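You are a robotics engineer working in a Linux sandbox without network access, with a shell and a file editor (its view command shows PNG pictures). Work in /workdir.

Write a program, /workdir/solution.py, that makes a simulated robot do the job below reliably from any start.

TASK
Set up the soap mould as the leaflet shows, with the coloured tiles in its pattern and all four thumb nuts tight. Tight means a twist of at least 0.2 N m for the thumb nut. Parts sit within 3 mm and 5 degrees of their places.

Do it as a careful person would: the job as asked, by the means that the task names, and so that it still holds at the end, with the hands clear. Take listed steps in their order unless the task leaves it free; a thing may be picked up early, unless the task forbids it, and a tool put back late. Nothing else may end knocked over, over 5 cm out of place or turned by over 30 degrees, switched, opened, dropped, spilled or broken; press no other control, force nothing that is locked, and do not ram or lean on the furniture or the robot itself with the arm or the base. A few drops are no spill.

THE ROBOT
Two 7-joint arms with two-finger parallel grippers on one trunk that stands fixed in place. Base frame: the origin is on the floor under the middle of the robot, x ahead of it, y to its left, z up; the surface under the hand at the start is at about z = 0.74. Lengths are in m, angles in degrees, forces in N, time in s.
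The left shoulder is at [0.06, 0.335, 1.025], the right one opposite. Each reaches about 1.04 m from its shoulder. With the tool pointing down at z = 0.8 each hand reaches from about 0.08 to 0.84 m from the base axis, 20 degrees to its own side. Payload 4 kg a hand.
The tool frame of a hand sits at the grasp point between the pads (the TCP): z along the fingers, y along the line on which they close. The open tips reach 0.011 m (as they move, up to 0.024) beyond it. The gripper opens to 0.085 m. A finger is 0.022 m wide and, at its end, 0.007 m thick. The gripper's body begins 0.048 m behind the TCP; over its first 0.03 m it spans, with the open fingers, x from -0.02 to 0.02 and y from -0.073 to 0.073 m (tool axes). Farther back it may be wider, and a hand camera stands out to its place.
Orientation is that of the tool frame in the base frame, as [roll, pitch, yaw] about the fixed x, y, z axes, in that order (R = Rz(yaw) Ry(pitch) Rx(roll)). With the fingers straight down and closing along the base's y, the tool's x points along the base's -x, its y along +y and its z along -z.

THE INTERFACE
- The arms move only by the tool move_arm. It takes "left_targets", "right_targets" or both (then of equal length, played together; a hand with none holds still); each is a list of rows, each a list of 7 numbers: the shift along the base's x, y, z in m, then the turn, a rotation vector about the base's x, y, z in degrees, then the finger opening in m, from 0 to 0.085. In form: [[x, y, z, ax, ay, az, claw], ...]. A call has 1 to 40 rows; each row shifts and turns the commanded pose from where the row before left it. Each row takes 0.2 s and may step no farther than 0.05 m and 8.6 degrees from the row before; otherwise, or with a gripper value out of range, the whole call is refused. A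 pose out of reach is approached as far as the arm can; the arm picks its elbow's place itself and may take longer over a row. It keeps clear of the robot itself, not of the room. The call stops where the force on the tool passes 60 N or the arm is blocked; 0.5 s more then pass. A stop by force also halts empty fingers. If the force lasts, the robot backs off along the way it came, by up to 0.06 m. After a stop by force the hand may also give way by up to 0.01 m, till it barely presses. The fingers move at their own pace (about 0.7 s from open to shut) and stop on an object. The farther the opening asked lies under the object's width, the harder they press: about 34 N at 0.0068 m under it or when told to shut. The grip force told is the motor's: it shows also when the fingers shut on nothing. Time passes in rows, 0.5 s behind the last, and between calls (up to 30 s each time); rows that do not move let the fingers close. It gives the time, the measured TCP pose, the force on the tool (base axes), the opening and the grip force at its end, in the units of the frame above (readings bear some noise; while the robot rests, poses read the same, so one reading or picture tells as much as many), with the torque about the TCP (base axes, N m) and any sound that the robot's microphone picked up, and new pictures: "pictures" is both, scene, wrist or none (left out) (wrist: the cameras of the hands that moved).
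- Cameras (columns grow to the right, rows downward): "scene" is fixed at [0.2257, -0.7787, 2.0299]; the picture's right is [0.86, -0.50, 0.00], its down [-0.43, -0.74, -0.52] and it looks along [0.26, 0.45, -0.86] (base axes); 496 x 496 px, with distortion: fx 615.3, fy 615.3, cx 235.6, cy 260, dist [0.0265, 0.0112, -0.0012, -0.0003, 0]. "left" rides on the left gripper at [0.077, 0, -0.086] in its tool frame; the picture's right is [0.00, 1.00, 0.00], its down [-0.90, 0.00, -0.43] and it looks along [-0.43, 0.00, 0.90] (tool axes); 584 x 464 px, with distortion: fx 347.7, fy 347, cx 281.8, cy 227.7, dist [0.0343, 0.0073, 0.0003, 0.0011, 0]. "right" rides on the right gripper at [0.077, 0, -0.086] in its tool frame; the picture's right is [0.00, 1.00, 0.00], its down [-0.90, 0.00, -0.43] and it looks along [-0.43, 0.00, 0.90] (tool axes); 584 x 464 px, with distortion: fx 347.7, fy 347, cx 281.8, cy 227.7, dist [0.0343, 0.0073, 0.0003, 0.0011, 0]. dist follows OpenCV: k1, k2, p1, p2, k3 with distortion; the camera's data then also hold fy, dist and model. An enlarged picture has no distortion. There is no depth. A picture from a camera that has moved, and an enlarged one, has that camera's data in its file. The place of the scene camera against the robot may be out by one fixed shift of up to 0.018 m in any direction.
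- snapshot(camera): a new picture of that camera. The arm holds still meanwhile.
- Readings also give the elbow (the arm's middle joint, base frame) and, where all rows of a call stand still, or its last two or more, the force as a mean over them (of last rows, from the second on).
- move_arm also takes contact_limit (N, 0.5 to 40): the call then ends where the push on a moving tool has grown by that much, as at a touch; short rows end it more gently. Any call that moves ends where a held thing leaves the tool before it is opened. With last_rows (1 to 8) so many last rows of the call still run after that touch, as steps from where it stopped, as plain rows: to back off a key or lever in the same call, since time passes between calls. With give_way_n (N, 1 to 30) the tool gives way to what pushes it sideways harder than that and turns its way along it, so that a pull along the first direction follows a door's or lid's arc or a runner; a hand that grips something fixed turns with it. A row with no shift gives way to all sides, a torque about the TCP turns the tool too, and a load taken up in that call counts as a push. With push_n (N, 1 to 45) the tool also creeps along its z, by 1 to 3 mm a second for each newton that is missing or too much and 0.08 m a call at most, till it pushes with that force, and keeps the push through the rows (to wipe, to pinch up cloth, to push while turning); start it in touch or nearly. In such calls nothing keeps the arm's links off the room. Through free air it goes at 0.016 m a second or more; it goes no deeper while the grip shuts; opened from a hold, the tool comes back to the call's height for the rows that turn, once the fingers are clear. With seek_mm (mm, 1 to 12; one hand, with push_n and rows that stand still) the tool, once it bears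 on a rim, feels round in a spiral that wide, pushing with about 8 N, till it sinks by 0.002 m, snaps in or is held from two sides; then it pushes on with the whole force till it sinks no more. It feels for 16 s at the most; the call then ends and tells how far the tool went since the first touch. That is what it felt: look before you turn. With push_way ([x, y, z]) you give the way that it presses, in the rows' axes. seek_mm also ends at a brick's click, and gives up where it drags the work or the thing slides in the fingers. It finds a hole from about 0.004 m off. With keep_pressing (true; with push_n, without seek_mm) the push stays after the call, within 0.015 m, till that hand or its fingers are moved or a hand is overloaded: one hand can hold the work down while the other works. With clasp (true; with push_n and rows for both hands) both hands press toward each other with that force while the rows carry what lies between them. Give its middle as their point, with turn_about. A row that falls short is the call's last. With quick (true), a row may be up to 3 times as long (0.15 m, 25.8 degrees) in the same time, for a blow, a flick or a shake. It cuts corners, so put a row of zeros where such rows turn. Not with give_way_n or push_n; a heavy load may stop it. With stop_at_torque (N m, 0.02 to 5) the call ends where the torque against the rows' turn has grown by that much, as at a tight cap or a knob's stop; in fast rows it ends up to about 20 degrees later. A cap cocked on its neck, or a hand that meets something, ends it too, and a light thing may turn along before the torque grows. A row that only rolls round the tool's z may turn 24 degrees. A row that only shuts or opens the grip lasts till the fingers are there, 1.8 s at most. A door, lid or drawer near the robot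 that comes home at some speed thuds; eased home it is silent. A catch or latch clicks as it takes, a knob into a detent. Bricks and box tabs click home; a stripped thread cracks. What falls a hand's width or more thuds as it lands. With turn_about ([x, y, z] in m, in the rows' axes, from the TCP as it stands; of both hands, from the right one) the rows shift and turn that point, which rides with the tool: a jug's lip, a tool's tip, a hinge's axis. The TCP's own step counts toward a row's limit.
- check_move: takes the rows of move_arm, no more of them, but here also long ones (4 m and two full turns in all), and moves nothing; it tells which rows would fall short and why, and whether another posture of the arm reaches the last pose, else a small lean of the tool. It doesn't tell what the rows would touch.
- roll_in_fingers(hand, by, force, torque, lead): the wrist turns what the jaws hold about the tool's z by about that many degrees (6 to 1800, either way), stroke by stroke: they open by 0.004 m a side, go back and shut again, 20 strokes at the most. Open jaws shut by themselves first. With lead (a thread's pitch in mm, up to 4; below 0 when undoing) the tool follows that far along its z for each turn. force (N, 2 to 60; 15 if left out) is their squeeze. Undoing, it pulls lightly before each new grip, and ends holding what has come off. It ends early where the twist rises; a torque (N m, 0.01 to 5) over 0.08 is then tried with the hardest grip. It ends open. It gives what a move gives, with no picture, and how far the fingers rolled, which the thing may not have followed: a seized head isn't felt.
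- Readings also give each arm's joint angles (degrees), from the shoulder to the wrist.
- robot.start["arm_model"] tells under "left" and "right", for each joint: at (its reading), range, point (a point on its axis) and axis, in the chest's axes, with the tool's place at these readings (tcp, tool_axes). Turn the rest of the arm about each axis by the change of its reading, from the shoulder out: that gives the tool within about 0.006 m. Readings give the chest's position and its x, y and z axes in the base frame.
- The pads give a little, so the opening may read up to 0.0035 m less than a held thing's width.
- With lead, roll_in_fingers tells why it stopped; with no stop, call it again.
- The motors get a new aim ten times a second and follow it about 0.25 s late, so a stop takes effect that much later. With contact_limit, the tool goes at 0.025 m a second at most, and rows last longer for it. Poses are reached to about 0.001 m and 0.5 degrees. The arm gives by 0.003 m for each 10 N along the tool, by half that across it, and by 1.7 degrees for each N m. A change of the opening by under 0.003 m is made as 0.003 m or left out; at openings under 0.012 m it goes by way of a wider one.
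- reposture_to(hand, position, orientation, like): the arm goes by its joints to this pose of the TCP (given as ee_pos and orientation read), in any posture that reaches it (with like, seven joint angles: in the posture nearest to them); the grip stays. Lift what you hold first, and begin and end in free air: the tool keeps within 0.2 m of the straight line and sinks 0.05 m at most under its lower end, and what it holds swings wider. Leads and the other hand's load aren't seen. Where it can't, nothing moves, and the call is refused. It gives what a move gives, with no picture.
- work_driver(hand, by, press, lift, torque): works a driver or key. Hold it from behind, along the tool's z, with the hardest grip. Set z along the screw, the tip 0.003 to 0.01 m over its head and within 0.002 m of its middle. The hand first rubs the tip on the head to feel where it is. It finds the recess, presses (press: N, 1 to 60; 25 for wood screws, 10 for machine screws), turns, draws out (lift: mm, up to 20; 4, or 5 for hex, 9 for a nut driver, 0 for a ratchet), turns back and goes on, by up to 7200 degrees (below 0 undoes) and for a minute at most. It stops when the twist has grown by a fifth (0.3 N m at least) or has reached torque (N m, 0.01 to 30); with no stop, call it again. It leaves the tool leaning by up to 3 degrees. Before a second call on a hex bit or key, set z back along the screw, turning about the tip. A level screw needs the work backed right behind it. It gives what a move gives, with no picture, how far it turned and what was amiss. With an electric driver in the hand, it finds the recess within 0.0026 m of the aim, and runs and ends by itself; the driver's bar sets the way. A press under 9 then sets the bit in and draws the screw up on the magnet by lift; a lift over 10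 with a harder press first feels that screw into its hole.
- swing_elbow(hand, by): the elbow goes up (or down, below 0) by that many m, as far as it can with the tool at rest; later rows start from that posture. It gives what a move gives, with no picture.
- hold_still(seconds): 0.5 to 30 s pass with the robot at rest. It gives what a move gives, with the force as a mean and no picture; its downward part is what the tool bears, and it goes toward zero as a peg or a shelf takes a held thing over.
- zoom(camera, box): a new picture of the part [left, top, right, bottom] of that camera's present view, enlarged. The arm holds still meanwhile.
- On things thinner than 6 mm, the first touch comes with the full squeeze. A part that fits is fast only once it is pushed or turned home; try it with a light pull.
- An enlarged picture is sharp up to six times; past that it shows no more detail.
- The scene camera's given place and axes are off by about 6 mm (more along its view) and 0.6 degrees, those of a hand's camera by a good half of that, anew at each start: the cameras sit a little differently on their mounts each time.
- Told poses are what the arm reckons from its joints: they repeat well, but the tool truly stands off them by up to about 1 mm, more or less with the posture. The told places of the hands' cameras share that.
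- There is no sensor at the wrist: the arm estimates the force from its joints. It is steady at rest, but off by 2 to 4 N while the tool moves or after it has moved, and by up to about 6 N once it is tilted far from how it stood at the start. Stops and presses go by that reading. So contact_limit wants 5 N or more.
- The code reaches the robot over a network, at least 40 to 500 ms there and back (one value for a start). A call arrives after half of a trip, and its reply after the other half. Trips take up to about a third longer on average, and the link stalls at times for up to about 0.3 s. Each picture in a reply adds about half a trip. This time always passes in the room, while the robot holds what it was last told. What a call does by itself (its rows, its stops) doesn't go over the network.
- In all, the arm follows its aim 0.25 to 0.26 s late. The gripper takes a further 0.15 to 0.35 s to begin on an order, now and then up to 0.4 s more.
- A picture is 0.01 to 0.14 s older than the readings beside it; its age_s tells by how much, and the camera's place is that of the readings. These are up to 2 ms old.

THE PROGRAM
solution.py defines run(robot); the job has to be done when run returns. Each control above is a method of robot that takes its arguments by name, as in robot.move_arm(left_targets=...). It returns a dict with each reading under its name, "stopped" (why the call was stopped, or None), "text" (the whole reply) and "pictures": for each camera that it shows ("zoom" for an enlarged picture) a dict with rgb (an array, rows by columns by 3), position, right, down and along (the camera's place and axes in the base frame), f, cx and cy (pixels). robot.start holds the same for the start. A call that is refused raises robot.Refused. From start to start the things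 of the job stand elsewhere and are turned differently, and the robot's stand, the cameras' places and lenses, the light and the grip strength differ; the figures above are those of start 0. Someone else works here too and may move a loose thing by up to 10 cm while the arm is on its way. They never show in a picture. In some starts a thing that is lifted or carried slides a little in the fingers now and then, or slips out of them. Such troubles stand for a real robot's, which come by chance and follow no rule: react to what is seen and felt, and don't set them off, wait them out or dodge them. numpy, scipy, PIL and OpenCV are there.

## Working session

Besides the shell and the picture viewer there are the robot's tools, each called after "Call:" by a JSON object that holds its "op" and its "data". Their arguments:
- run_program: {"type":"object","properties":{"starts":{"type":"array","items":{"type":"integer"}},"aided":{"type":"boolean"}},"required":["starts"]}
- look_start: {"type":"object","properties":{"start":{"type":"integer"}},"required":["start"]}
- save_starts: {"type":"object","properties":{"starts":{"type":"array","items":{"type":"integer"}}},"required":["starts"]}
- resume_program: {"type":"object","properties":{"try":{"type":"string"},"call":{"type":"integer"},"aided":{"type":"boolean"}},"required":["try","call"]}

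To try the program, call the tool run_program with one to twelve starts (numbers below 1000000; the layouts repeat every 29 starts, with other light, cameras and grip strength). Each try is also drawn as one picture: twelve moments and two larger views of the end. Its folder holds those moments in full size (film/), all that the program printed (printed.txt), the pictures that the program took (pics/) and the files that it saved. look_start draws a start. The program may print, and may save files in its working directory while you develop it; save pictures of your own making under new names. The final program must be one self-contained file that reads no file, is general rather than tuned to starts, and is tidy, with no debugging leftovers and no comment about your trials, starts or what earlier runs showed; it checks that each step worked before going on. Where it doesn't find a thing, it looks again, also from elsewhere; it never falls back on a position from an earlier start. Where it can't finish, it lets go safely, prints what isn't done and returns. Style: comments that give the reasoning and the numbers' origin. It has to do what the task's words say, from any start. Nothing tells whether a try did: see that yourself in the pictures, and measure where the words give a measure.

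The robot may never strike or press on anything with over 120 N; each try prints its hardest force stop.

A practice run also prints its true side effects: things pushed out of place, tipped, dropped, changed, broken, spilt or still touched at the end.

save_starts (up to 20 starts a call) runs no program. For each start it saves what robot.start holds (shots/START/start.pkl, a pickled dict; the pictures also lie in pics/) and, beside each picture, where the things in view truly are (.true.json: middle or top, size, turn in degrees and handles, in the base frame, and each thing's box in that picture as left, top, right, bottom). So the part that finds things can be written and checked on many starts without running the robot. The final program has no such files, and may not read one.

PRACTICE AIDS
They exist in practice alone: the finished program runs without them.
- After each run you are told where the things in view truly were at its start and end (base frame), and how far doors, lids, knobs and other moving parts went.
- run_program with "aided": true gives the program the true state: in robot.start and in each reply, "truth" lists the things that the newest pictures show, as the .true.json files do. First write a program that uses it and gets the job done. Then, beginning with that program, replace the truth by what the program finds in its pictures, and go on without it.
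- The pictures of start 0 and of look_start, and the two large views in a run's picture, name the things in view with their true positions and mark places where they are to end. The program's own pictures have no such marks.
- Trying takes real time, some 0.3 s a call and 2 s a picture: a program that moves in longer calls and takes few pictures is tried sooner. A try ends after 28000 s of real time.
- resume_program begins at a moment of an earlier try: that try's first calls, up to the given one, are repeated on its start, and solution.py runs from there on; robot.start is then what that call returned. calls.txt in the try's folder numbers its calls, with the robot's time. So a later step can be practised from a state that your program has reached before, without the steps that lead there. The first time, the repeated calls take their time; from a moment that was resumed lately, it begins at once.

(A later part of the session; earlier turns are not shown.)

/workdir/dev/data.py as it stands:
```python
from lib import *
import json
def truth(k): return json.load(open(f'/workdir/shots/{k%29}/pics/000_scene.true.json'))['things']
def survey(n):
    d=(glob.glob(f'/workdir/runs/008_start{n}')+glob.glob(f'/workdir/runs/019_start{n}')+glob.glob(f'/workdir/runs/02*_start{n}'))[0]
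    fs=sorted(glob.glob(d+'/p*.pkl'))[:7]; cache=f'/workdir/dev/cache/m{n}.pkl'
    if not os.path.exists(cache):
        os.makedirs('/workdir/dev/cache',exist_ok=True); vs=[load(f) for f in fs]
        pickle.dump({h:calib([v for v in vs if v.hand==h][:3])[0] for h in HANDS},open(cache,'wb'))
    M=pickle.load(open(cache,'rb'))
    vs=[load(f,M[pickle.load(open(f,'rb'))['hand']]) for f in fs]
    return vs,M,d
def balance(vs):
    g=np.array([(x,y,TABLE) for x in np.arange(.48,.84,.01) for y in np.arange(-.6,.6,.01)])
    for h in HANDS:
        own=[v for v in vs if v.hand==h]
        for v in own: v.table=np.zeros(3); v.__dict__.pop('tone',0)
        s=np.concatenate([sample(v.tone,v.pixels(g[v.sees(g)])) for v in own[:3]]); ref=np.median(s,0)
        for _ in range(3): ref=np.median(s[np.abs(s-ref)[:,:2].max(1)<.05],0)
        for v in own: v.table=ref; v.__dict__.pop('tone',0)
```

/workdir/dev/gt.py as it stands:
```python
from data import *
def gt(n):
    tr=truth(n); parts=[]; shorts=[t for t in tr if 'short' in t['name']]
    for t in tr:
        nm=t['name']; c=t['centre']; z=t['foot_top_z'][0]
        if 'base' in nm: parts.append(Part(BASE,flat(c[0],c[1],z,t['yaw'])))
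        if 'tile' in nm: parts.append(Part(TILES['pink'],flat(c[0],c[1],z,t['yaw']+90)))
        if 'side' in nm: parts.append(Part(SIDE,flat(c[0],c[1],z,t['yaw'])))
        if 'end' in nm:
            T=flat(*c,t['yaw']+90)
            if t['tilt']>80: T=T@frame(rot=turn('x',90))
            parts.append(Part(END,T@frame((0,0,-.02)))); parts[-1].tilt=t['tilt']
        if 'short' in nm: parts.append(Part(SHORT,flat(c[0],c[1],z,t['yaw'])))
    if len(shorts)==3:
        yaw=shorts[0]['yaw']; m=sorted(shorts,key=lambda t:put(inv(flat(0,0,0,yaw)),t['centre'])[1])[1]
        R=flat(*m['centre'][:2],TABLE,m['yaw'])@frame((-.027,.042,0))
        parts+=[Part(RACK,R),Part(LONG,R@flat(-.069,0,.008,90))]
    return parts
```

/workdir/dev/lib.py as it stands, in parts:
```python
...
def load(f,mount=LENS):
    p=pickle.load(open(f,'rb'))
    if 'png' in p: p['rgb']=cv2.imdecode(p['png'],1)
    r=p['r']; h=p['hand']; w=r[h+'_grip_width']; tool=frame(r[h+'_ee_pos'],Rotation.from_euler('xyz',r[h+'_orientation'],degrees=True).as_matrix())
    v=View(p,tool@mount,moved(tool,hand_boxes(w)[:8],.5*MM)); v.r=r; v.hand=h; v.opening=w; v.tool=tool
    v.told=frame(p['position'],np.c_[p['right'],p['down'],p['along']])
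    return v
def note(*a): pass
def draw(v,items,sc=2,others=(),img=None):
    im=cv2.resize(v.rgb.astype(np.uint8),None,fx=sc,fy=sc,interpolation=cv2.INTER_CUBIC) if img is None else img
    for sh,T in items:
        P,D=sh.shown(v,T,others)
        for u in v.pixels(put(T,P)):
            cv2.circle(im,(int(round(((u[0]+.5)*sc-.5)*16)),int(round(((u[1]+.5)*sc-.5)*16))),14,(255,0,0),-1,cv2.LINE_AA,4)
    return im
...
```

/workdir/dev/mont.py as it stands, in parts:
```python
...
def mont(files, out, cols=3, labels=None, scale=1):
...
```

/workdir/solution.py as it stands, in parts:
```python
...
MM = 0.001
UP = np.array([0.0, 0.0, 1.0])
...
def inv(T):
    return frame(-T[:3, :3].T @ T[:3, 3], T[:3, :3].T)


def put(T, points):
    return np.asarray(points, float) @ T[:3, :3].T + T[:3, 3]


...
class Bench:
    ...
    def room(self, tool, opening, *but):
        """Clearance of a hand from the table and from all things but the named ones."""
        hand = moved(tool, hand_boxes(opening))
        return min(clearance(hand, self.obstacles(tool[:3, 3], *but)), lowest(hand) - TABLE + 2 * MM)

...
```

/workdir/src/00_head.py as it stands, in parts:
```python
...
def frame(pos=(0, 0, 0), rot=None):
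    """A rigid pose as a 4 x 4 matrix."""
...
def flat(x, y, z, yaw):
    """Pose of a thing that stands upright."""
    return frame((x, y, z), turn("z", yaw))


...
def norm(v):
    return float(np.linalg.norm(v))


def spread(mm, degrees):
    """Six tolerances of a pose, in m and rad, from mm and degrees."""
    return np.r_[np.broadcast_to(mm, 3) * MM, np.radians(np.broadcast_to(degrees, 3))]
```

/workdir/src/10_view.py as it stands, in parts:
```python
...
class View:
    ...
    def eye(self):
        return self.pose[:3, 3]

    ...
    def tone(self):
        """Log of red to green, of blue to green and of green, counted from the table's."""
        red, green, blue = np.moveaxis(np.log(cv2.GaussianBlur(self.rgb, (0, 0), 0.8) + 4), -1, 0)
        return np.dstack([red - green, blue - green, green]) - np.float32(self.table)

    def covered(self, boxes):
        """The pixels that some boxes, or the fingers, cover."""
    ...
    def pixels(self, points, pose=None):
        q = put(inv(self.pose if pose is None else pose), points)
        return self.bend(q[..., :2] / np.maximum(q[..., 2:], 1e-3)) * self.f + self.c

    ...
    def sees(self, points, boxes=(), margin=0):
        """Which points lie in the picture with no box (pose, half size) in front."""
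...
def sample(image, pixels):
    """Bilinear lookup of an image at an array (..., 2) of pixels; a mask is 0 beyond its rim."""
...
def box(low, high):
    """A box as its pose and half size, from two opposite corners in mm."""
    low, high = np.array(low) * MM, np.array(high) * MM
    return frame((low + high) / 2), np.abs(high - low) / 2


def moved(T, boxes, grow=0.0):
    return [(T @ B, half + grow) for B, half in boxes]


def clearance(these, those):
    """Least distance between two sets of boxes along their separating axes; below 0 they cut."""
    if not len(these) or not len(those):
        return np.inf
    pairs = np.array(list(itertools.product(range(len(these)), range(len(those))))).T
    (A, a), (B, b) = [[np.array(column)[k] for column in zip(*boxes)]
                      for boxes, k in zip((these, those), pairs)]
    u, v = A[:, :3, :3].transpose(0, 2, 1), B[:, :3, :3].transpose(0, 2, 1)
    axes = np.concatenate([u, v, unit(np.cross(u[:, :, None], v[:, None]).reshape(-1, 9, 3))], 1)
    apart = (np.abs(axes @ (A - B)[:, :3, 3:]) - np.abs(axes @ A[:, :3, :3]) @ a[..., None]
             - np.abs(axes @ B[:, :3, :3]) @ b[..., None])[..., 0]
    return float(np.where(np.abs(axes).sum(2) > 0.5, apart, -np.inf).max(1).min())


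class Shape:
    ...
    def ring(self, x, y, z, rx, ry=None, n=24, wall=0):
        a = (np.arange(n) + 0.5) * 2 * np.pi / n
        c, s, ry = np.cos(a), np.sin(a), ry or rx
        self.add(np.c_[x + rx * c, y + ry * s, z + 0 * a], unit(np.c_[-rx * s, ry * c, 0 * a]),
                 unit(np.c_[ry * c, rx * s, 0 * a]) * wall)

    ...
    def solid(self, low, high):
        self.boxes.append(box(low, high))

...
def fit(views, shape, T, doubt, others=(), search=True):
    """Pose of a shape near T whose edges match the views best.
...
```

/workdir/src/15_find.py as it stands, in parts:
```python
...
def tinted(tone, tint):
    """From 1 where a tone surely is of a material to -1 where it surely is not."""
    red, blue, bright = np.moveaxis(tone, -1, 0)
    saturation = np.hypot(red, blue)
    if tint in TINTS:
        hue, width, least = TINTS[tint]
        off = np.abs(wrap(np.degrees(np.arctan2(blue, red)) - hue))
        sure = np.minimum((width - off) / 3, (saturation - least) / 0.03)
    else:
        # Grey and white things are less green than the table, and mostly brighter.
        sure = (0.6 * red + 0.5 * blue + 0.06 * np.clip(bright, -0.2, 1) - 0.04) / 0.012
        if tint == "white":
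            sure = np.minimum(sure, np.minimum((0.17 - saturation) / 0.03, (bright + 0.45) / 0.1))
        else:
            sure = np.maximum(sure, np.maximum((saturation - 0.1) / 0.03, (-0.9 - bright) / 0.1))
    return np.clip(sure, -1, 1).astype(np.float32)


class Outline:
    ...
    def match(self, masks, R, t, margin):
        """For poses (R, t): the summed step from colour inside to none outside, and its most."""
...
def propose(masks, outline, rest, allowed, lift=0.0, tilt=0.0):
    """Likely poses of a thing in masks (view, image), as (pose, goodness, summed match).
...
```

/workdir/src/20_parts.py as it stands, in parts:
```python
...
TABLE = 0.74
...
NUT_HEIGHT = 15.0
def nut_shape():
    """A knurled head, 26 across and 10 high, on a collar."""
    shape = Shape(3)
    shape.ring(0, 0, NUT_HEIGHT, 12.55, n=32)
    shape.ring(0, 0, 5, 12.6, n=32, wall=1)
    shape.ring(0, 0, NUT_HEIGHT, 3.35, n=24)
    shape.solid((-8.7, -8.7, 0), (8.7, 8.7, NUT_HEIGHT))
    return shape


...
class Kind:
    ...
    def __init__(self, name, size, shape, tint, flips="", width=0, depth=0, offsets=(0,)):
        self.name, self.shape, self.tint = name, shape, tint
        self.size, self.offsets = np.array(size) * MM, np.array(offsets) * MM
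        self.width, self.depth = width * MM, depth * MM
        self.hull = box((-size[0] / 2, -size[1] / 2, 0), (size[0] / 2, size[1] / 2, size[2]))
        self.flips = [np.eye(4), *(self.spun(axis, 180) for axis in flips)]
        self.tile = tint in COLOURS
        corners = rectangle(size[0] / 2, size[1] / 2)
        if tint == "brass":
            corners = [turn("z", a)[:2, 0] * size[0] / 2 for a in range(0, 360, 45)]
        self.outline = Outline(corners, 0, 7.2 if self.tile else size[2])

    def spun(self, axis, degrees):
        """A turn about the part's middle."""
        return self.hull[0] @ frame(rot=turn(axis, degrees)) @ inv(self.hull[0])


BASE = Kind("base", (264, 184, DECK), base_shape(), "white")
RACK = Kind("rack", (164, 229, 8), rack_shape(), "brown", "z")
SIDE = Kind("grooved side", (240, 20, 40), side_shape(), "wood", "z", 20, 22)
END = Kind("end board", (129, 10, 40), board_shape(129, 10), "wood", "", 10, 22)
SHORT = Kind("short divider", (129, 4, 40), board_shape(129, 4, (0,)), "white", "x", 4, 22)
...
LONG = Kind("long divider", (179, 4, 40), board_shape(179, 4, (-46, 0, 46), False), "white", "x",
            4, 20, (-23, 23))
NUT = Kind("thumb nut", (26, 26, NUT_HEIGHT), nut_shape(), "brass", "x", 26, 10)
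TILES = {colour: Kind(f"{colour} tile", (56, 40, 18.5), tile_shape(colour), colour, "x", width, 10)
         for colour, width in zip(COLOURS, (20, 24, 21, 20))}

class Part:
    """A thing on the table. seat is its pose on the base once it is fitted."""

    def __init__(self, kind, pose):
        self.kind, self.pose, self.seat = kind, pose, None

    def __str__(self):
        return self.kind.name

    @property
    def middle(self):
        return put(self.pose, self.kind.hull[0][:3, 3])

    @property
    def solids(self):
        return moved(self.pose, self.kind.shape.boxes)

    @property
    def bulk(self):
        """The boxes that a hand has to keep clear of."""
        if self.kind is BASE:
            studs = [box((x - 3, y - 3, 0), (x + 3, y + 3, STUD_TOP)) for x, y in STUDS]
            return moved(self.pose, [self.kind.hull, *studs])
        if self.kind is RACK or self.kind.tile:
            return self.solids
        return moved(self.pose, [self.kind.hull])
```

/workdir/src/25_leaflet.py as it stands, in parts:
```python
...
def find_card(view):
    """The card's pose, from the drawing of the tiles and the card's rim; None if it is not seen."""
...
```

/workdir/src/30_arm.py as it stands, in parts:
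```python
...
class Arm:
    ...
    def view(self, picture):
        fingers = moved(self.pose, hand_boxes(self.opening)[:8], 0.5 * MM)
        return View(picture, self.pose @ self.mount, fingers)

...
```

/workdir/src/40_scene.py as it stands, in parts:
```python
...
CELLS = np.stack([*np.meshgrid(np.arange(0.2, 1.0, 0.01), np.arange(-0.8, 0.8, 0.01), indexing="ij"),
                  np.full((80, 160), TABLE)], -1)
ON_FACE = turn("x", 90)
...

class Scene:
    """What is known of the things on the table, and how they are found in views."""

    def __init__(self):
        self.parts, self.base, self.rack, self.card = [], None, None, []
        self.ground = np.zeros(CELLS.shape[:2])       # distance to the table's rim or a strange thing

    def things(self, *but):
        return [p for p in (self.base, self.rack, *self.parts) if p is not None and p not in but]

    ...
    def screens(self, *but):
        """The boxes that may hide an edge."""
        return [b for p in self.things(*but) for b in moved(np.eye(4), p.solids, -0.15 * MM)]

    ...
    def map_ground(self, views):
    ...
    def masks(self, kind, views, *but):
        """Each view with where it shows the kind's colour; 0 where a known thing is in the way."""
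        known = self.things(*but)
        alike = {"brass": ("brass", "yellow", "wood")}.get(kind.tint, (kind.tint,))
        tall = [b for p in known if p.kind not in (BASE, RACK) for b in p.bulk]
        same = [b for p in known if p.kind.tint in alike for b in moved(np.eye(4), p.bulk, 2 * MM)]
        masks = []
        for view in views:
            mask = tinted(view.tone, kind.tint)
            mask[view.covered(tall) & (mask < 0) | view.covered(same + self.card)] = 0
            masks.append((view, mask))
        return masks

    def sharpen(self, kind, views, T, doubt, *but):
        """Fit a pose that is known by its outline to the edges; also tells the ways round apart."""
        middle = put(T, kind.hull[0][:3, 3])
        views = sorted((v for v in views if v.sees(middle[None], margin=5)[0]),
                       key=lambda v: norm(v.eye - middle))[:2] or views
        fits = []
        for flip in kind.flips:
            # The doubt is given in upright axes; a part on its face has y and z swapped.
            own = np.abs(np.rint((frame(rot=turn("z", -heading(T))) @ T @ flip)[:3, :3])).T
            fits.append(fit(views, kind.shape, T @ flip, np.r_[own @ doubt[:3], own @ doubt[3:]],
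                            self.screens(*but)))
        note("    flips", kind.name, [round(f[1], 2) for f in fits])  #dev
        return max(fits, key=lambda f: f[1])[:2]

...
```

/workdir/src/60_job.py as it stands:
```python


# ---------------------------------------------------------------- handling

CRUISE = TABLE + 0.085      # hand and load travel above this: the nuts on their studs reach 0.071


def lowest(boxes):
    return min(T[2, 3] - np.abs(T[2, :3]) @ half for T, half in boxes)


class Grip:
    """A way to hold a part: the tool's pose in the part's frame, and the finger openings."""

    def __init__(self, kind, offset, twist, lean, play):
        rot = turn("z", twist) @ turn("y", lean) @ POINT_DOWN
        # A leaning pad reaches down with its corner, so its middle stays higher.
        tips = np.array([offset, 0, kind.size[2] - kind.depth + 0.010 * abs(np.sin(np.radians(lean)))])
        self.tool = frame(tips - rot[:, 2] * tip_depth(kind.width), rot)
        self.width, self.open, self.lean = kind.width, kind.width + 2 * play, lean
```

View /workdir/dev/v/a.png

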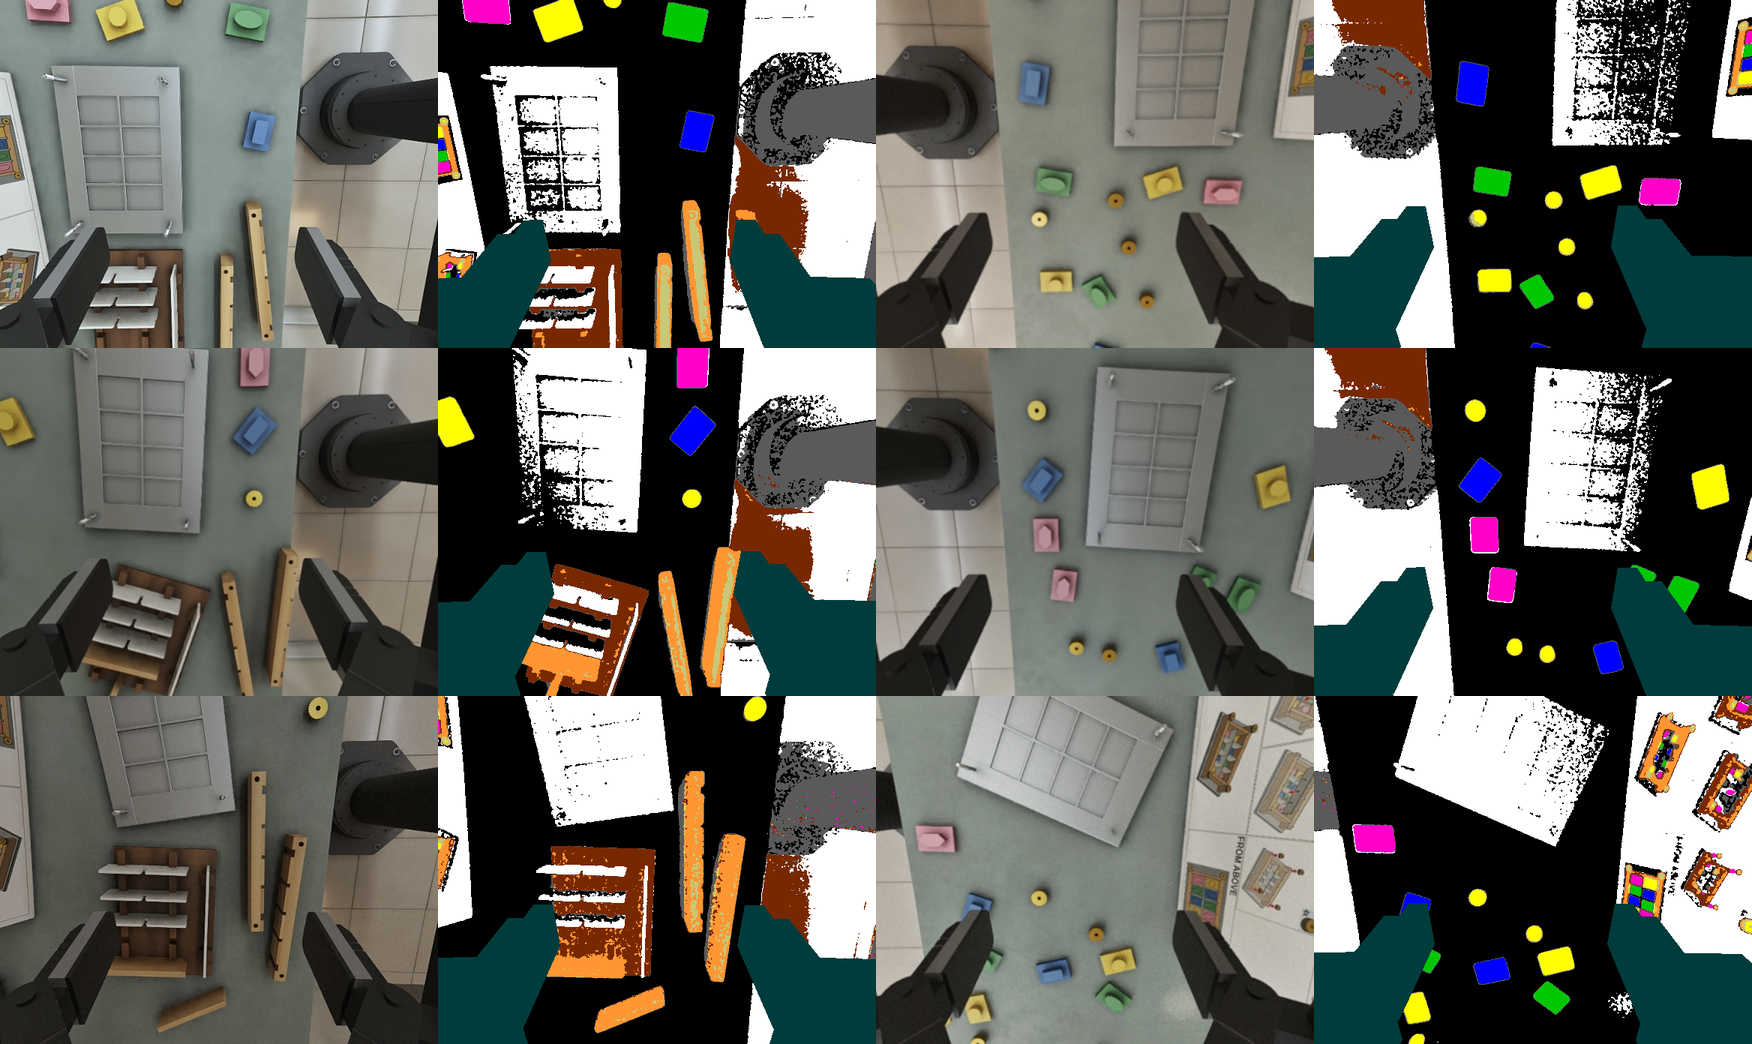

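```bash
cd /workdir/dev; cat > t_white.py <<'EOF'
from gt import *
B=[];Tb=[]
for n in range(29,53):
    vs,M,d=survey(n); balance(vs); P=gt(n); b=[p for p in P if p.kind is BASE][0]
    g=put(b.pose,np.array([(x,y,14) for x in range(-126,127,4) for y in range(-86,87,4)])*MM)
    o=put(b.pose,np.array([(x,y,0) for x in range(-170,171,4) for y in range(-130,131,4) if abs(x)>142 or abs(y)>102])*MM)
    for v in (vs[2],vs[5]):
        t=v.tone; a=sample(t,v.pixels(g[v.sees(g)])); c=sample(t,v.pixels(o[v.sees(o)])); c=c[(np.hypot(c[:,0],c[:,1])<.07)&(np.abs(c[:,2])<.4)]
        B.append(a);Tb.append(c)
best=[]
for wr,wb,wl in itertools.product((.4,.6,.8),(.3,.5,.7),(0,.03,.06,.1)):
    f=lambda t:wr*t[:,0]+wb*t[:,1]+wl*np.clip(t[:,2],-.2,1)
    for th in np.arange(.01,.05,.004):
        e=[(f(a)<th).mean()+(f(c)>th).mean() for a,c in zip(B,Tb)]; best.append((np.mean(e),max(e),wr,wb,wl,th))
for x in sorted(best)[:6]: print(np.round(x,3))
print(np.median(np.concatenate(B),0))
EOF
python t_white.py
```

```text
[0.009 0.18  0.4   0.3   0.    0.018]
[0.009 0.179 0.8   0.7   0.    0.038]
[0.009 0.183 0.8   0.5   0.    0.034]
[0.009 0.178 0.8   0.5   0.03  0.034]
[0.009 0.179 0.8   0.5   0.03  0.03 ]
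[0.009 0.183 0.6   0.5   0.    0.026]
[0.03668102 0.05763855 0.22027098]
```

```bash
cd /workdir; python - <<'EOF'
s=open('src/15_find.py').read()
s=s.replace("sure = (0.6 * red + 0.5 * blue + 0.06 * np.clip(bright, -0.2, 1) - 0.04) / 0.012","sure = (0.8 * red + 0.5 * blue + 0.03 * np.clip(bright, -0.2, 1) - 0.032) / 0.012")
open('src/15_find.py','w').write(s)

s=open('src/20_parts.py').read()
s=s.replace('''    shape.ring(0, 0, 5, 12.6, n=32, wall=1)
    shape.ring(0, 0, NUT_HEIGHT, 3.35, n=24)
    shape.solid((-8.7, -8.7, 0), (8.7, 8.7, NUT_HEIGHT))
''','''    for z, radius, n in ((5, 12.6, 32), (NUT_HEIGHT, 3.35, 24), (0, 3.35, 24), (0, 6.5, 24)):
        shape.ring(0, 0, z, radius, n=n)
    # Four crossed boxes stand for the round head.
    for angle in range(0, 180, 45):
        shape.boxes += moved(flat(0, 0, 0, angle), [box((-11.5, -4.8, 5), (11.5, 4.8, NUT_HEIGHT))])
    shape.solid((-4.5, -4.5, 0), (4.5, 4.5, 6))
''')
s=s.replace('''"brown", "z")''','''"brown")''')
s=s.replace('''

class Part:''','''KIT = [SIDE] * 2 + [END] * 2 + [SHORT] * 3 + [LONG] + [*TILES.values()] * 2 + [NUT] * 4
SLOTS = [(LONG, flat(-0.069, 0, 0.008, 90)), *((SHORT, flat(0.027, y, 0.008, 0)) for y in (-0.084, -0.042, 0))]


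class Part:''')
open('src/20_parts.py','w').write(s)

s=open('src/40_scene.py').read()
a=s.index("    def sharpen")
s=s[:a]+'''    def sharpen(self, kind, views, T, *but, flips=(np.eye(4),), doubt=4):
        """Fit a thing to the edges in the two views nearest to it; returns pose and share.

        What lies level on the table or the rack is held so; all else is free to tilt."""
        middle = put(T, kind.hull[0][:3, 3])
        views = sorted((v for v in views if v.sees(middle[None], margin=5)[0]),
                       key=lambda v: norm(v.eye - middle))[:2] or views
        fits = []
        for flip in flips:
            start, free = levelled(kind, T @ flip)
            for _ in range(1 + free):
                upright = np.abs(start[2, :3]) > 0.7
                doubts = spread(np.where(upright, 4 * free, doubt), np.where(upright, doubt, 4 * free))
                pose, share, count = fit(views, kind.shape, start, doubts, self.screens(*but))
                start, free = levelled(kind, pose)
            # A way round that shows few edges must not win just because these few all match.
            fits.append((count * (share - 0.5), start, share))
        note("    flips", kind.name, [round(f[2], 2) for f in fits])  #dev
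        return max(fits, key=lambda f: f[0])[1:]

    def find(self, kind, views, *but, near=None, fallen=False):
        """The pose of a thing of a kind that is not known yet, or None."""
        def allowed(points):
            inside = ((points > CELLS[0, 0]) & (points < CELLS[-1, -1]))[:, :2].all(1)
            return inside if near is None else inside & (np.hypot(*(points - near)[:, :2].T) < 0.3)

        # The ways to lie (rotation, lift, tilt): boards may rest on the rack, a fallen part on anything.
        rests = {END: [(np.eye(3), 0.008, 7), (ON_FACE, 0.018, 12)], SHORT: [(np.eye(3), 0.008, 0)],
                 LONG: [(np.eye(3), 0.008, 0)]}.get(kind, [(np.eye(3), 0, 0)])
        flips = [flip for flip in kind.flips if fallen or flip[2, 2] > 0]
        if fallen:
            rests = [(rest, *play) for rest in (np.eye(3), ON_FACE) for play in ((0, 0), (0.06, 30))]
        masks = self.masks(kind, views, *but)
        found = [(good - lift, T) for rest, lift, tilt in rests
                 for T, good, _ in propose(masks, kind.outline, rest, allowed, lift, tilt)]
        found.sort(key=lambda f: -f[0])
        fits = [(good, *self.sharpen(kind, views, T, *but, flips=flips))
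                for good, T in found[:3] if good > max(0.4, found[0][0] - 0.12)]
        good, T, share = max(fits, key=lambda f: f[0] + f[2], default=(0, None, 0))
        note("  found", kind.name, good, share, T is None or T[:3, 3])  #dev
        return T if good + share > 1.3 else None

    def take_stock(self, views):
        """Look for all that is still missing in the views; returns the kinds that are left."""
        if self.base is None:
            T = self.find(BASE, views)
            self.base = None if T is None else Part(BASE, T)
        if self.rack is None and (T := self.find(RACK, views)) is not None:
            # The rack's plate looks the same both ways round; the dividers in its slots do not.
            ways = [[(kind, *self.sharpen(kind, views, R @ slot, doubt=3)) for kind, slot in SLOTS]
                    for R in (T, T @ RACK.spun("z", 180))]
            k = np.argmax([sum(share for *_, share in way) for way in ways])
            note("  rack", [[round(w[2], 2) for w in way] for way in ways])  #dev
            self.rack = Part(RACK, T @ RACK.spun("z", 180 * k))
            self.parts += [Part(kind, pose) for kind, pose, share in ways[k] if share > 0.65]
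        for kind in self.missing():
            if kind in self.missing() and (T := self.find(kind, views)) is not None:
                self.parts.append(Part(kind, T))
        return self.missing() + [BASE] * (self.base is None) + [RACK] * (self.rack is None)

    def missing(self):
        left = list(KIT)
        for part in self.parts:
            if part.kind in left:
                left.remove(part.kind)
        return left
'''
s=s.replace('''class Scene:''','''def levelled(kind, T):
    """A pose set level on the table or the rack if it nearly lies so, and whether it does not."""
    k = np.abs(T[2, :3]).argmax()
    spin = np.cross(T[:3, k] * np.sign(T[2, k]), UP)
    centre, half = kind.hull
    middle = (T @ centre)[:3, 3]
    for floor in (TABLE, TABLE + RACK.size[2]):
        if norm(spin) < np.radians(2.5) and abs(middle[2] - half[k] - floor) < 3 * MM:
            rot = Rotation.from_rotvec(spin).as_matrix() @ T[:3, :3]
            return frame((*middle[:2], floor + half[k]), rot) @ inv(centre), False
    return T, True


class Scene:''')
open('src/40_scene.py','w').write(s)
s=open('src/60_job.py').read()
a=s.index("def lowest"); b=s.index("class Grip")
low=s[a:b]; open('src/60_job.py','w').write(s[:a]+s[b:])
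s=open('src/10_view.py').read().replace("def clearance(",low+"def clearance(")
open('src/10_view.py','w').write(s)
EOF
cd dev; cat > t_scene.py <<'EOF'
import lib
from gt import *
import time
log=[]
lib.note=lambda *a: log.append(a)
for n in map(int,sys.argv[1:]):
    vs,M,d=survey(n); balance(vs); G=gt(n); s=Scene(); t=time.time(); log.clear()
    s.card=moved(find_card(vs[6]),CARD); vs=vs[:6]
    left=s.take_stock(vs); s.map_ground(vs); o=[]
    for p in s.things():
        q=[q for q in G if q.kind is p.kind or q.kind.tile and p.kind.tile]
        e=min([norm(p.middle-x.middle) for x in q]+[9])*1e3
        if 3<e<9000: o.append(f'{p}:err{e:.0f}')
        if levelled(p.kind,p.pose)[1]: o.append(f'{p}:free z{(p.middle[2]-TABLE)*1e3:.0f} {p.pose[2,:3].round(2)}')
    f=[(a[2]+a[3],a[1],round(a[2],2),round(a[3],2)) for a in log if a[0]=='  found']
    r=[a[1] for a in log if a[0]=='  rack']
    print(n,f'{time.time()-t:.0f}s',[k.name for k in left],sorted(f)[0][1:],f[0][2:],[(min(x),round(sum(x),1)) for x in r[0]],*o); pickle.dump(([(p.kind.name,p.pose) for p in s.things()],s.card,s.ground),open(f'cache/s{n}.pkl','wb'))
EOF
(OMP_NUM_THREADS=1 python t_scene.py $(seq 29 40) > /tmp/a.txt 2>&1 & OMP_NUM_THREADS=1 python t_scene.py $(seq 41 52) > /tmp/b.txt 2>&1; wait); cat /tmp/a.txt /tmp/b.txt | sed 's/np.float64//g'
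```

```text
29 5s [] ('end board', (0.82), 0.94) ((0.85), 0.95) [(0.91, 3.8), (0.67, 2.9)]
30 5s [] ('thumb nut', (0.63), 0.97) ((0.9), 0.99) [(0.4, 2.2), (0.92, 3.8)]
31 5s [] ('rack', (0.68), 0.92) ((0.75), 0.96) [(0.84, 3.6), (0.25, 1.7)] green tile:err3
32 6s [] ('grooved side', (0.63), 0.98) ((0.91), 0.89) [(0.46, 2.3), (0.87, 3.7)] end board:err8 end board:err6 end board:free z26 [-0.06 -0.    1.  ]
33 5s ['thumb nut'] ('thumb nut', 0, 0) ((0.83), 0.99) [(0.86, 3.7), (0.49, 2.4)] end board:free z25 [-0.08 -0.04  1.  ]
34 4s [] ('grooved side', (0.7), 0.98) ((0.92), 0.96) [(0.8, 3.6), (0.42, 2.3)]
35 5s [] ('pink tile', (0.8), 0.86) ((0.8), 0.88) [(0.93, 3.8), (0.41, 2.3)] end board:err10
36 5s [] ('end board', (0.61), 1.0) ((0.92), 0.93) [(0.33, 1.9), (0.81, 3.5)]
37 5s [] ('rack', (0.61), 0.92) ((0.9), 0.97) [(0.93, 3.8), (0.48, 2.2)] end board:err4 end board:free z24 [-0.01 -0.03  1.  ]
38 5s [] ('grooved side', (0.66), 0.94) ((0.88), 0.99) [(0.86, 3.7), (0.32, 2.0)]
39 5s [] ('thumb nut', (0.57), 0.99) ((0.88), 0.99) [(0.95, 3.8), (0.44, 2.2)] end board:err5 end board:free z28 [-0.07  0.09  0.99]
40 5s [] ('grooved side', (0.67), 0.97) ((0.8), 0.95) [(0.92, 3.8), (0.42, 2.0)]
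41 5s ['thumb nut'] ('thumb nut', (0.53), 0.63) ((0.92), 0.99) [(0.55, 2.5), (0.94, 3.8)]
42 5s [] ('end board', (0.68), 0.78) ((0.82), 0.98) [(0.51, 2.3), (0.81, 3.6)] end board:err195 end board:free z22 [ 0.03 -0.05  1.  ]
43 4s [] ('yellow tile', (0.84), 0.91) ((0.92), 0.95) [(0.89, 3.7), (0.36, 2.3)] end board:free z25 [-0.08 -0.09  0.99] end board:free z20 [0.03 0.09 1.  ]
44 5s [] ('thumb nut', (0.77), 0.94) ((0.88), 0.91) [(0.9, 3.7), (0.37, 2.0)]
45 5s [] ('grooved side', (0.72), 0.97) ((0.89), 0.99) [(0.59, 2.6), (0.89, 3.7)]
46 5s [] ('thumb nut', (0.66), 0.93) ((0.74), 0.97) [(0.82, 3.6), (0.43, 2.3)] end board:free z6 [-0.01  1.    0.07]
47 5s [] ('rack', (0.75), 0.95) ((0.91), 1.0) [(0.85, 3.7), (0.52, 2.5)]
48 5s [] ('grooved side', (0.69), 0.97) ((0.9), 1.0) [(0.93, 3.8), (0.6, 2.7)]
49 5s [] ('grooved side', (0.6), 0.95) ((0.89), 0.97) [(0.91, 3.7), (0.55, 2.5)]
50 5s [] ('thumb nut', (0.55), 0.86) ((0.88), 0.98) [(0.92, 3.8), (0.36, 2.0)]
51 5s [] ('rack', (0.69), 0.95) ((0.81), 0.98) [(0.39, 2.0), (0.93, 3.8)] end board:err5 end board:free z25 [-0.1  -0.02  0.99] end board:err4
52 5s [] ('thumb nut', (0.74), 1.0) ((0.79), 0.99) [(0.36, 2.2), (0.93, 3.8)]
```

```bash
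cd /workdir/dev; cat > ov.py <<'EOF'
from gt import *
KN={k.name:k for k in KIT+[BASE,RACK]}
def scene(n):
    P,card,ground=pickle.load(open(f'/workdir/dev/cache/s{n}.pkl','rb')); s=Scene(); s.card,s.ground=card,ground
    for k,T in P:
        p=Part(KN[k],T)
        if k=='base': s.base=p
        elif k=='rack': s.rack=p
        else: s.parts.append(p)
    return s
if __name__=='__main__':
    ims=[]
    for a in sys.argv[1:]:
        n,i=map(int,a.split(':')); vs,M,d=survey(n); s=scene(n); im=None
        for p in s.things():
            if p.kind in (END,NUT): im=draw(vs[i],[(p.kind.shape,p.pose)],2,s.screens(p),im)
        ims.append(im[:760])
    mont(ims,'v/a.png',3,sys.argv[1:],.55)
EOF
python ov.py 33:3 33:4 33:5 41:4 41:5 32:1 35:0 35:1 42:0 43:0 43:1 39:0
```

```text
(no output)
```

View /workdir/dev/v/a.png

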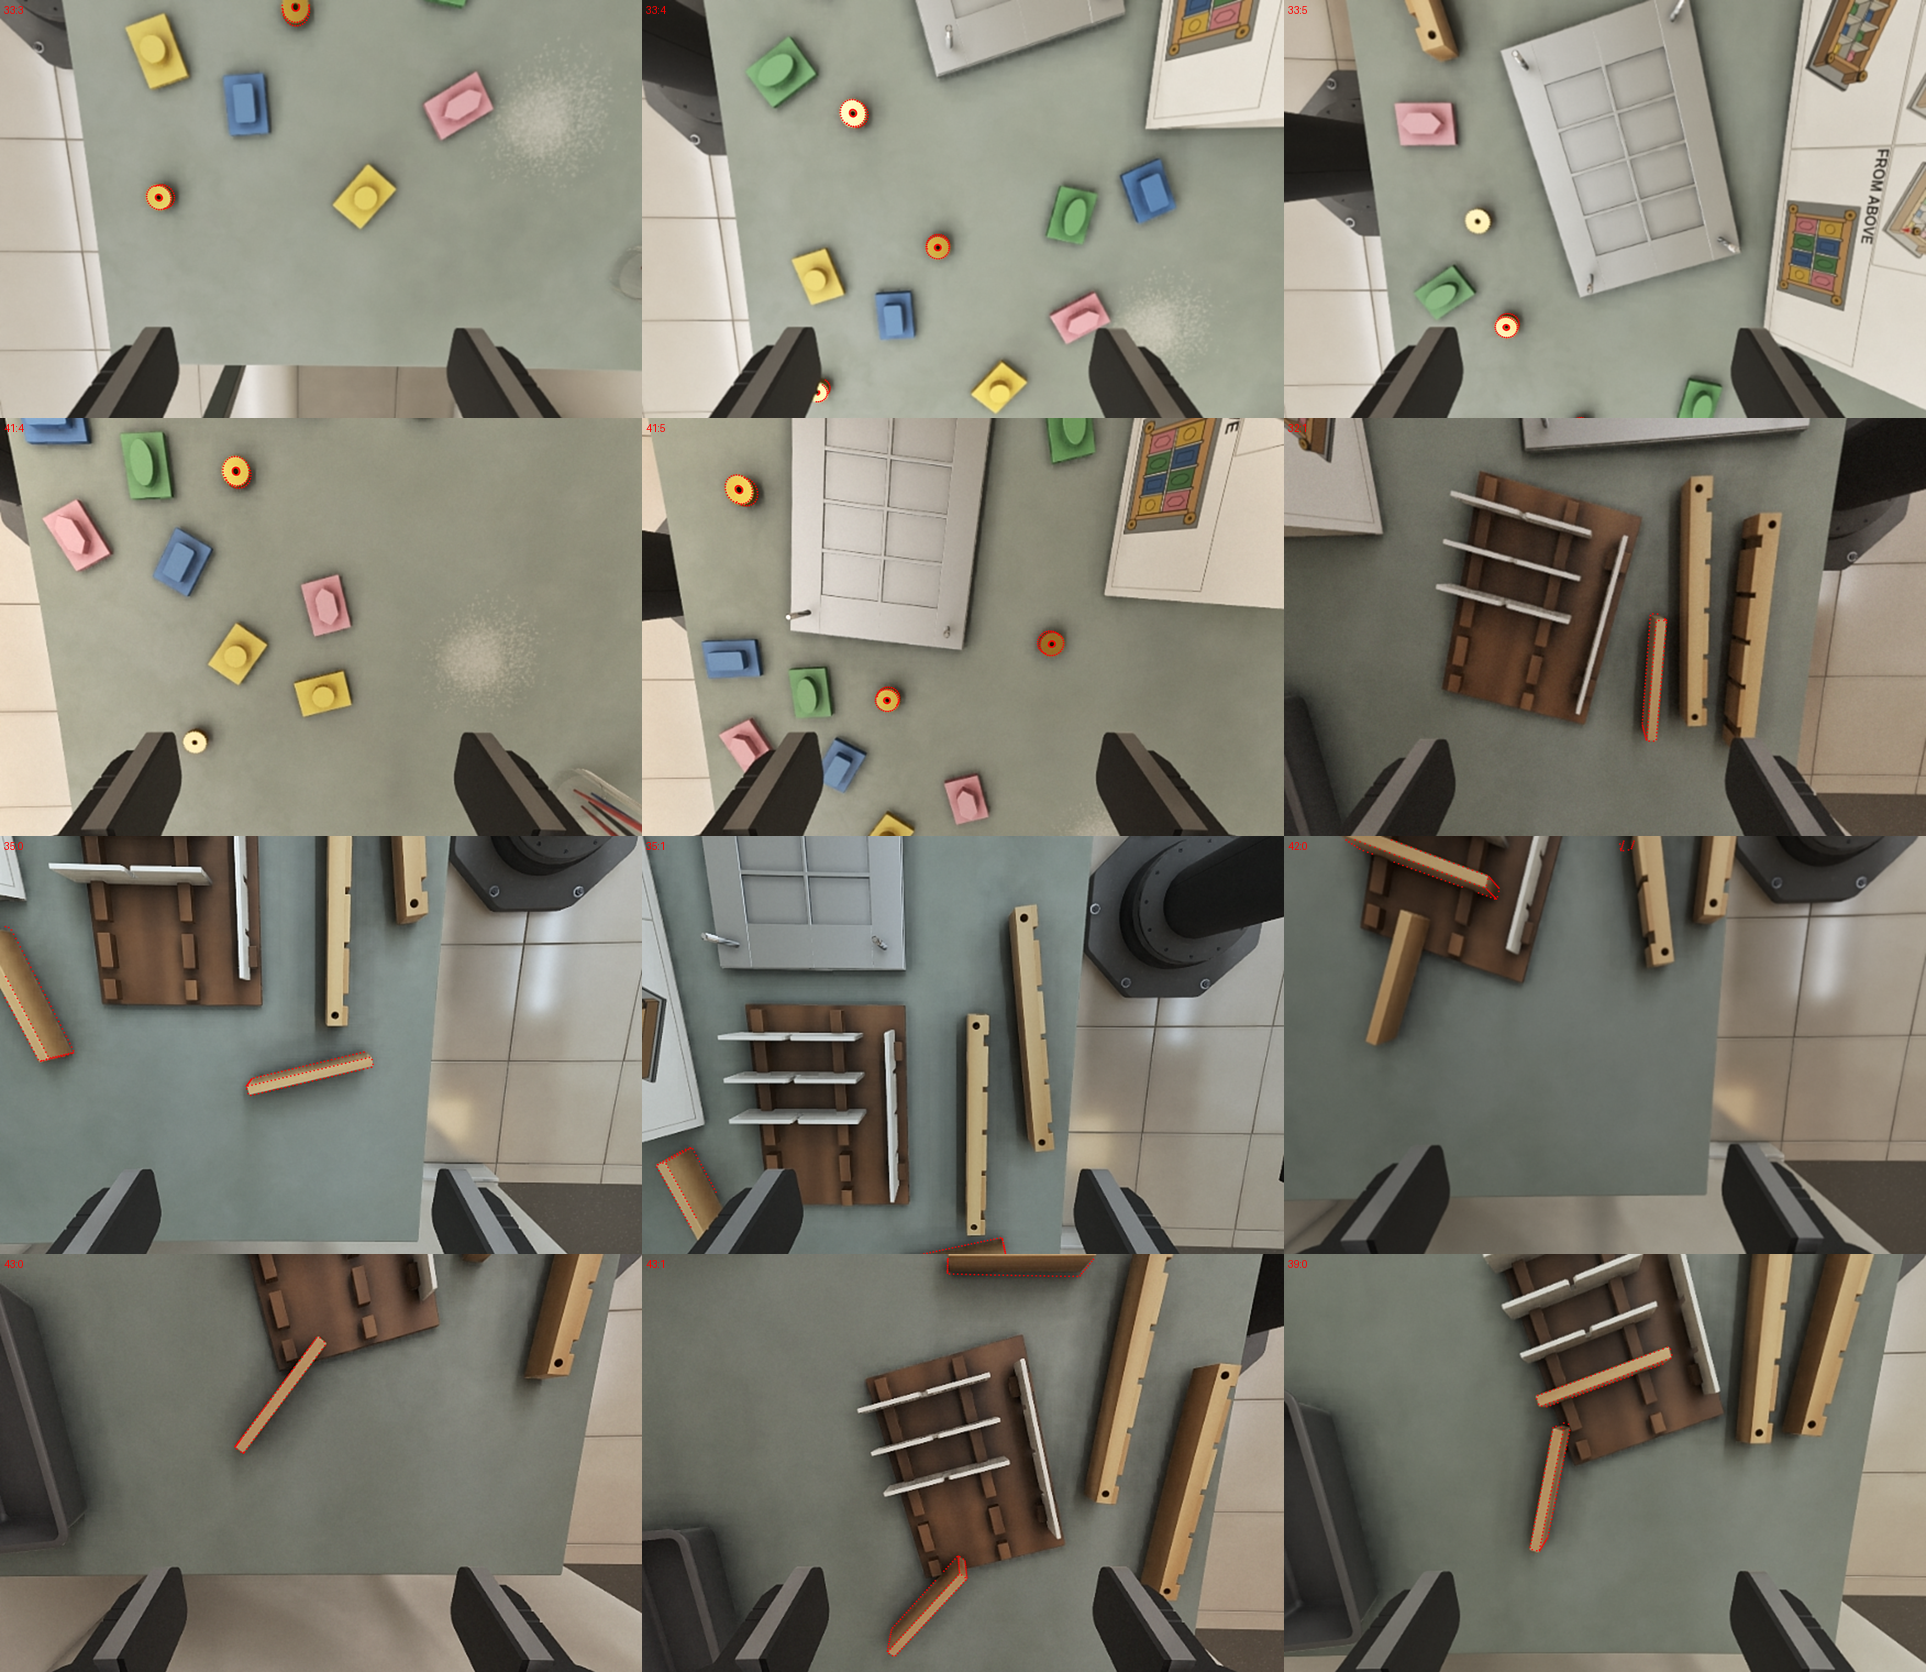

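```bash
cd /workdir; python - <<'EOF'
s=open('src/15_find.py').read()
s=s.replace('''        sure = np.minimum((width - off) / 3,''','''        if tint == "brass":
            least = np.interp(bright, (0.3, 0.6), (least, 0.08))      # it pales where it glares
        sure = np.minimum((width - off) / 3,''')
open('src/15_find.py','w').write(s)
s=open('src/40_scene.py').read()
s=s.replace('''        found.sort(key=lambda f: -f[0])
''','''        # No two things take up the same room.
        known = [b for p in self.things(*but) for b in p.solids]
        found = sorted((f for f in found if clearance(moved(f[1], kind.shape.boxes), known) > -5 * MM),
                       key=lambda f: -f[0])
''')
s=s.replace('''            mask[view.covered(tall)''','''            if kind.tint in ("wood", "brass") and self.rack is not None:
                # The rack's hue lies close to that of shaded wood, which then counts for less.
                mask[view.covered(self.rack.solids) & (view.tone[..., 2] < -0.2) & (mask > 0)] *= 0.3
            mask[view.covered(tall)''')
open('src/40_scene.py','w').write(s)
EOF
cd dev; (OMP_NUM_THREADS=1 python t_scene.py $(seq 29 40) > /tmp/a.txt 2>&1 & OMP_NUM_THREADS=1 python t_scene.py $(seq 41 52) > /tmp/b.txt 2>&1; wait); cat /tmp/a.txt /tmp/b.txt | sed 's/np.float64//g' | sed 's/ ((.*\])\?]//' | cut -c1-200
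cd ..; grep -h "left the tool" runs/019*/calls.log | cut -c1-500 | head -2; python - <<'EOF'
import re,glob,numpy as np,collections
W=collections.defaultdict(list); F=collections.defaultdict(list); Pk=collections.defaultdict(list)
for f in glob.glob('/workdir/runs/019*/calls.log'):
    for l in open(f):
        if '=====' in l: k=' '.join(l.split()[2:4])
        m=re.match(r'\s+# grip (.*?) ([\d.]+) \[',l)
        if m: W[k].append(float(m[2])*1e3)
        m=re.match(r'\s+# fitted (\[.*\]) ([\d.]+)',l)
        if m: F[k].append(eval(m[1])+[float(m[2])])
        m=re.match(r'\s+# pick (\[.*\]) ([\d.]+)',l)
        if m: Pk[k].append(float(m[2]))
np.set_printoptions(suppress=True,linewidth=200)
for k in W: print(k,'w',np.percentile(W[k],[0,10,90,100]).round(1),'pick share',np.percentile(Pk[k],[0,10,50]).round(2),'fit max',np.abs(F[k]).max(0)[:6].round(1),'share',np.percentile(np.array(F[k])[:,6],[0,50]).round(2))
EOF
```

```text
29 5s [] ('thumb nut', (0.77), 1.0) ((0.85), 0.95) [(0.91, 3.8), (0.67, 2.9)]
30 5s [] ('grooved side', (0.71), 0.96) ((0.9), 0.99) [(0.4, 2.2), (0.92, 3.8)]
31 5s [] ('rack', (0.68), 0.92) ((0.75), 0.96) [(0.84, 3.6), (0.25, 1.7)] green tile:err3
32 5s [] ('grooved side', (0.62), 0.98) ((0.91), 0.89) [(0.46, 2.3), (0.87, 3.7)] end board:err9
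33 5s ['end board'] ('end board', 0, 0) ((0.83), 0.99) [(0.86, 3.7), (0.49, 2.4)] end board:free z26 [-0.08 -0.04  1.  ]
34 5s ['end board'] ('end board', 0, 0) ((0.92), 0.96) [(0.8, 3.6), (0.42, 2.3)]
35 5s [] ('pink tile', (0.8), 0.86) ((0.8), 0.88) [(0.93, 3.8), (0.41, 2.3)] end board:err10
36 4s ['end board'] ('end board', 0, 0) ((0.92), 0.93) [(0.33, 1.9), (0.81, 3.5)]
37 5s ['end board'] ('end board', 0, 0) ((0.9), 0.97) [(0.93, 3.8), (0.48, 2.2)] end board:err4 end board:free z24 [-0.01 -0.03  1.  ]
38 6s [] ('grooved side', (0.66), 0.94) ((0.88), 0.99) [(0.86, 3.7), (0.32, 2.0)]
39 5s ['end board'] ('end board', 0, 0) ((0.88), 0.99) [(0.95, 3.8), (0.44, 2.2)] end board:err5 end board:free z28 [-0.1   0.09  0.99]
40 5s [] ('thumb nut', (0.67), 0.96) ((0.8), 0.95) [(0.92, 3.8), (0.42, 2.0)] end board:free z27 [-0.09 -0.03  1.  ]
41 5s ['end board'] ('end board', 0, 0) ((0.92), 0.99) [(0.55, 2.5), (0.94, 3.8)]
42 5s ['end board', 'end board'] ('end board', (0.46), 0.61) ((0.82), 0.98) [(0.51, 2.3), (0.81, 3.6)]
43 5s [] ('yellow tile', (0.84), 0.91) ((0.92), 0.95) [(0.89, 3.7), (0.36, 2.3)] end board:free z24 [-0.08 -0.09  0.99]
44 5s [] ('thumb nut', (0.77), 0.94) ((0.88), 0.91) [(0.9, 3.7), (0.37, 2.0)]
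45 5s [] ('grooved side', (0.73), 0.96) ((0.89), 0.99) [(0.59, 2.6), (0.89, 3.7)]
46 5s [] ('grooved side', (0.64), 0.95) ((0.74), 0.97) [(0.82, 3.6), (0.43, 2.3)]
47 5s ['end board'] ('end board', 0, 0) ((0.91), 1.0) [(0.85, 3.7), (0.52, 2.5)]
48 5s ['end board'] ('end board', (0.47), 0.69) ((0.9), 1.0) [(0.93, 3.8), (0.6, 2.7)]
49 5s [] ('grooved side', (0.62), 0.95) ((0.89), 0.97) [(0.91, 3.7), (0.55, 2.5)] end board:err9
50 5s [] ('rack', (0.69), 0.91) ((0.88), 0.98) [(0.92, 3.8), (0.36, 2.0)]
51 5s [] ('rack', (0.69), 0.95) ((0.81), 0.98) [(0.39, 2.0), (0.93, 3.8)] end board:free z23 [-0.08  0.01  1.  ]
52 5s [] ('thumb nut', (0.74), 1.0) ((0.79), 0.99) [(0.36, 2.2), (0.93, 3.8)]
188 t=341.0 move_arm {'left_targets': 17} -> [0.5403, 0.4337, 0.8669] [-179.6, 0.0, 64.0] F[0.2, -1.7, 1.5] T[0.18, 0.01, -0.01] w0.0 g20.4 q7=-57.3 stopped in row 6 (left hand): the held thing left the tool; the commanded pose is now the measured one {'stopped in row 6 (left hand)': 'the held thing left the tool; the commanded pose is now the measured one'}
   # TROUBLE the left arm was stopped on its way: stopped in row 6 (left hand): the held thing left the tool; the commanded pose is now the measured one
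blue tile w [19.9 20.  20.1 20.1] pick share [0.91 0.93 0.97] fit max [0.9 0.9 1.9 1.2 0.8 0.2] share [0.93 0.98]
pink tile w [19.9 20.  20.1 20.1] pick share [0.88 0.92 0.97] fit max [1.1 0.9 1.6 1.5 1.2 0.4] share [0.91 0.98]
green tile w [ 0.  20.7 20.8 20.8] pick share [0.89 0.93 0.97] fit max [0.9 0.8 1.8 1.  1.8 0.5] share [0.9  0.97]
yellow tile w [ 0.  24.  24.1 24.1] pick share [0.89 0.92 0.97] fit max [1.3 0.7 1.6 0.7 1.4 0.5] share [0.96 0.98]
grooved side w [19.9 20.  20.1 20.1] pick share [0.97 0.99 1.  ] fit max [0.6 1.2 1.5 1.7 0.4 0.3] share [0.94 0.98]
end board w [ 9.9  9.9 10.  10. ] pick share [0.97 0.99 1.  ] fit max [1.1 1.1 1.2 1.9 0.7 0.2] share [0.97 1.  ]
short divider w [4.  4.  4.1 4.1] pick share [0.93 0.95 1.  ] fit max [1.1 1.1 1.  1.3 0.7 0.6] share [0.92 1.  ]
long divider w [4.  4.  4.1 4.1] pick share [0.89 0.98 1.  ] fit max [1.  1.5 0.8 1.3 0.4 0.4] share [0.96 1.  ]
```

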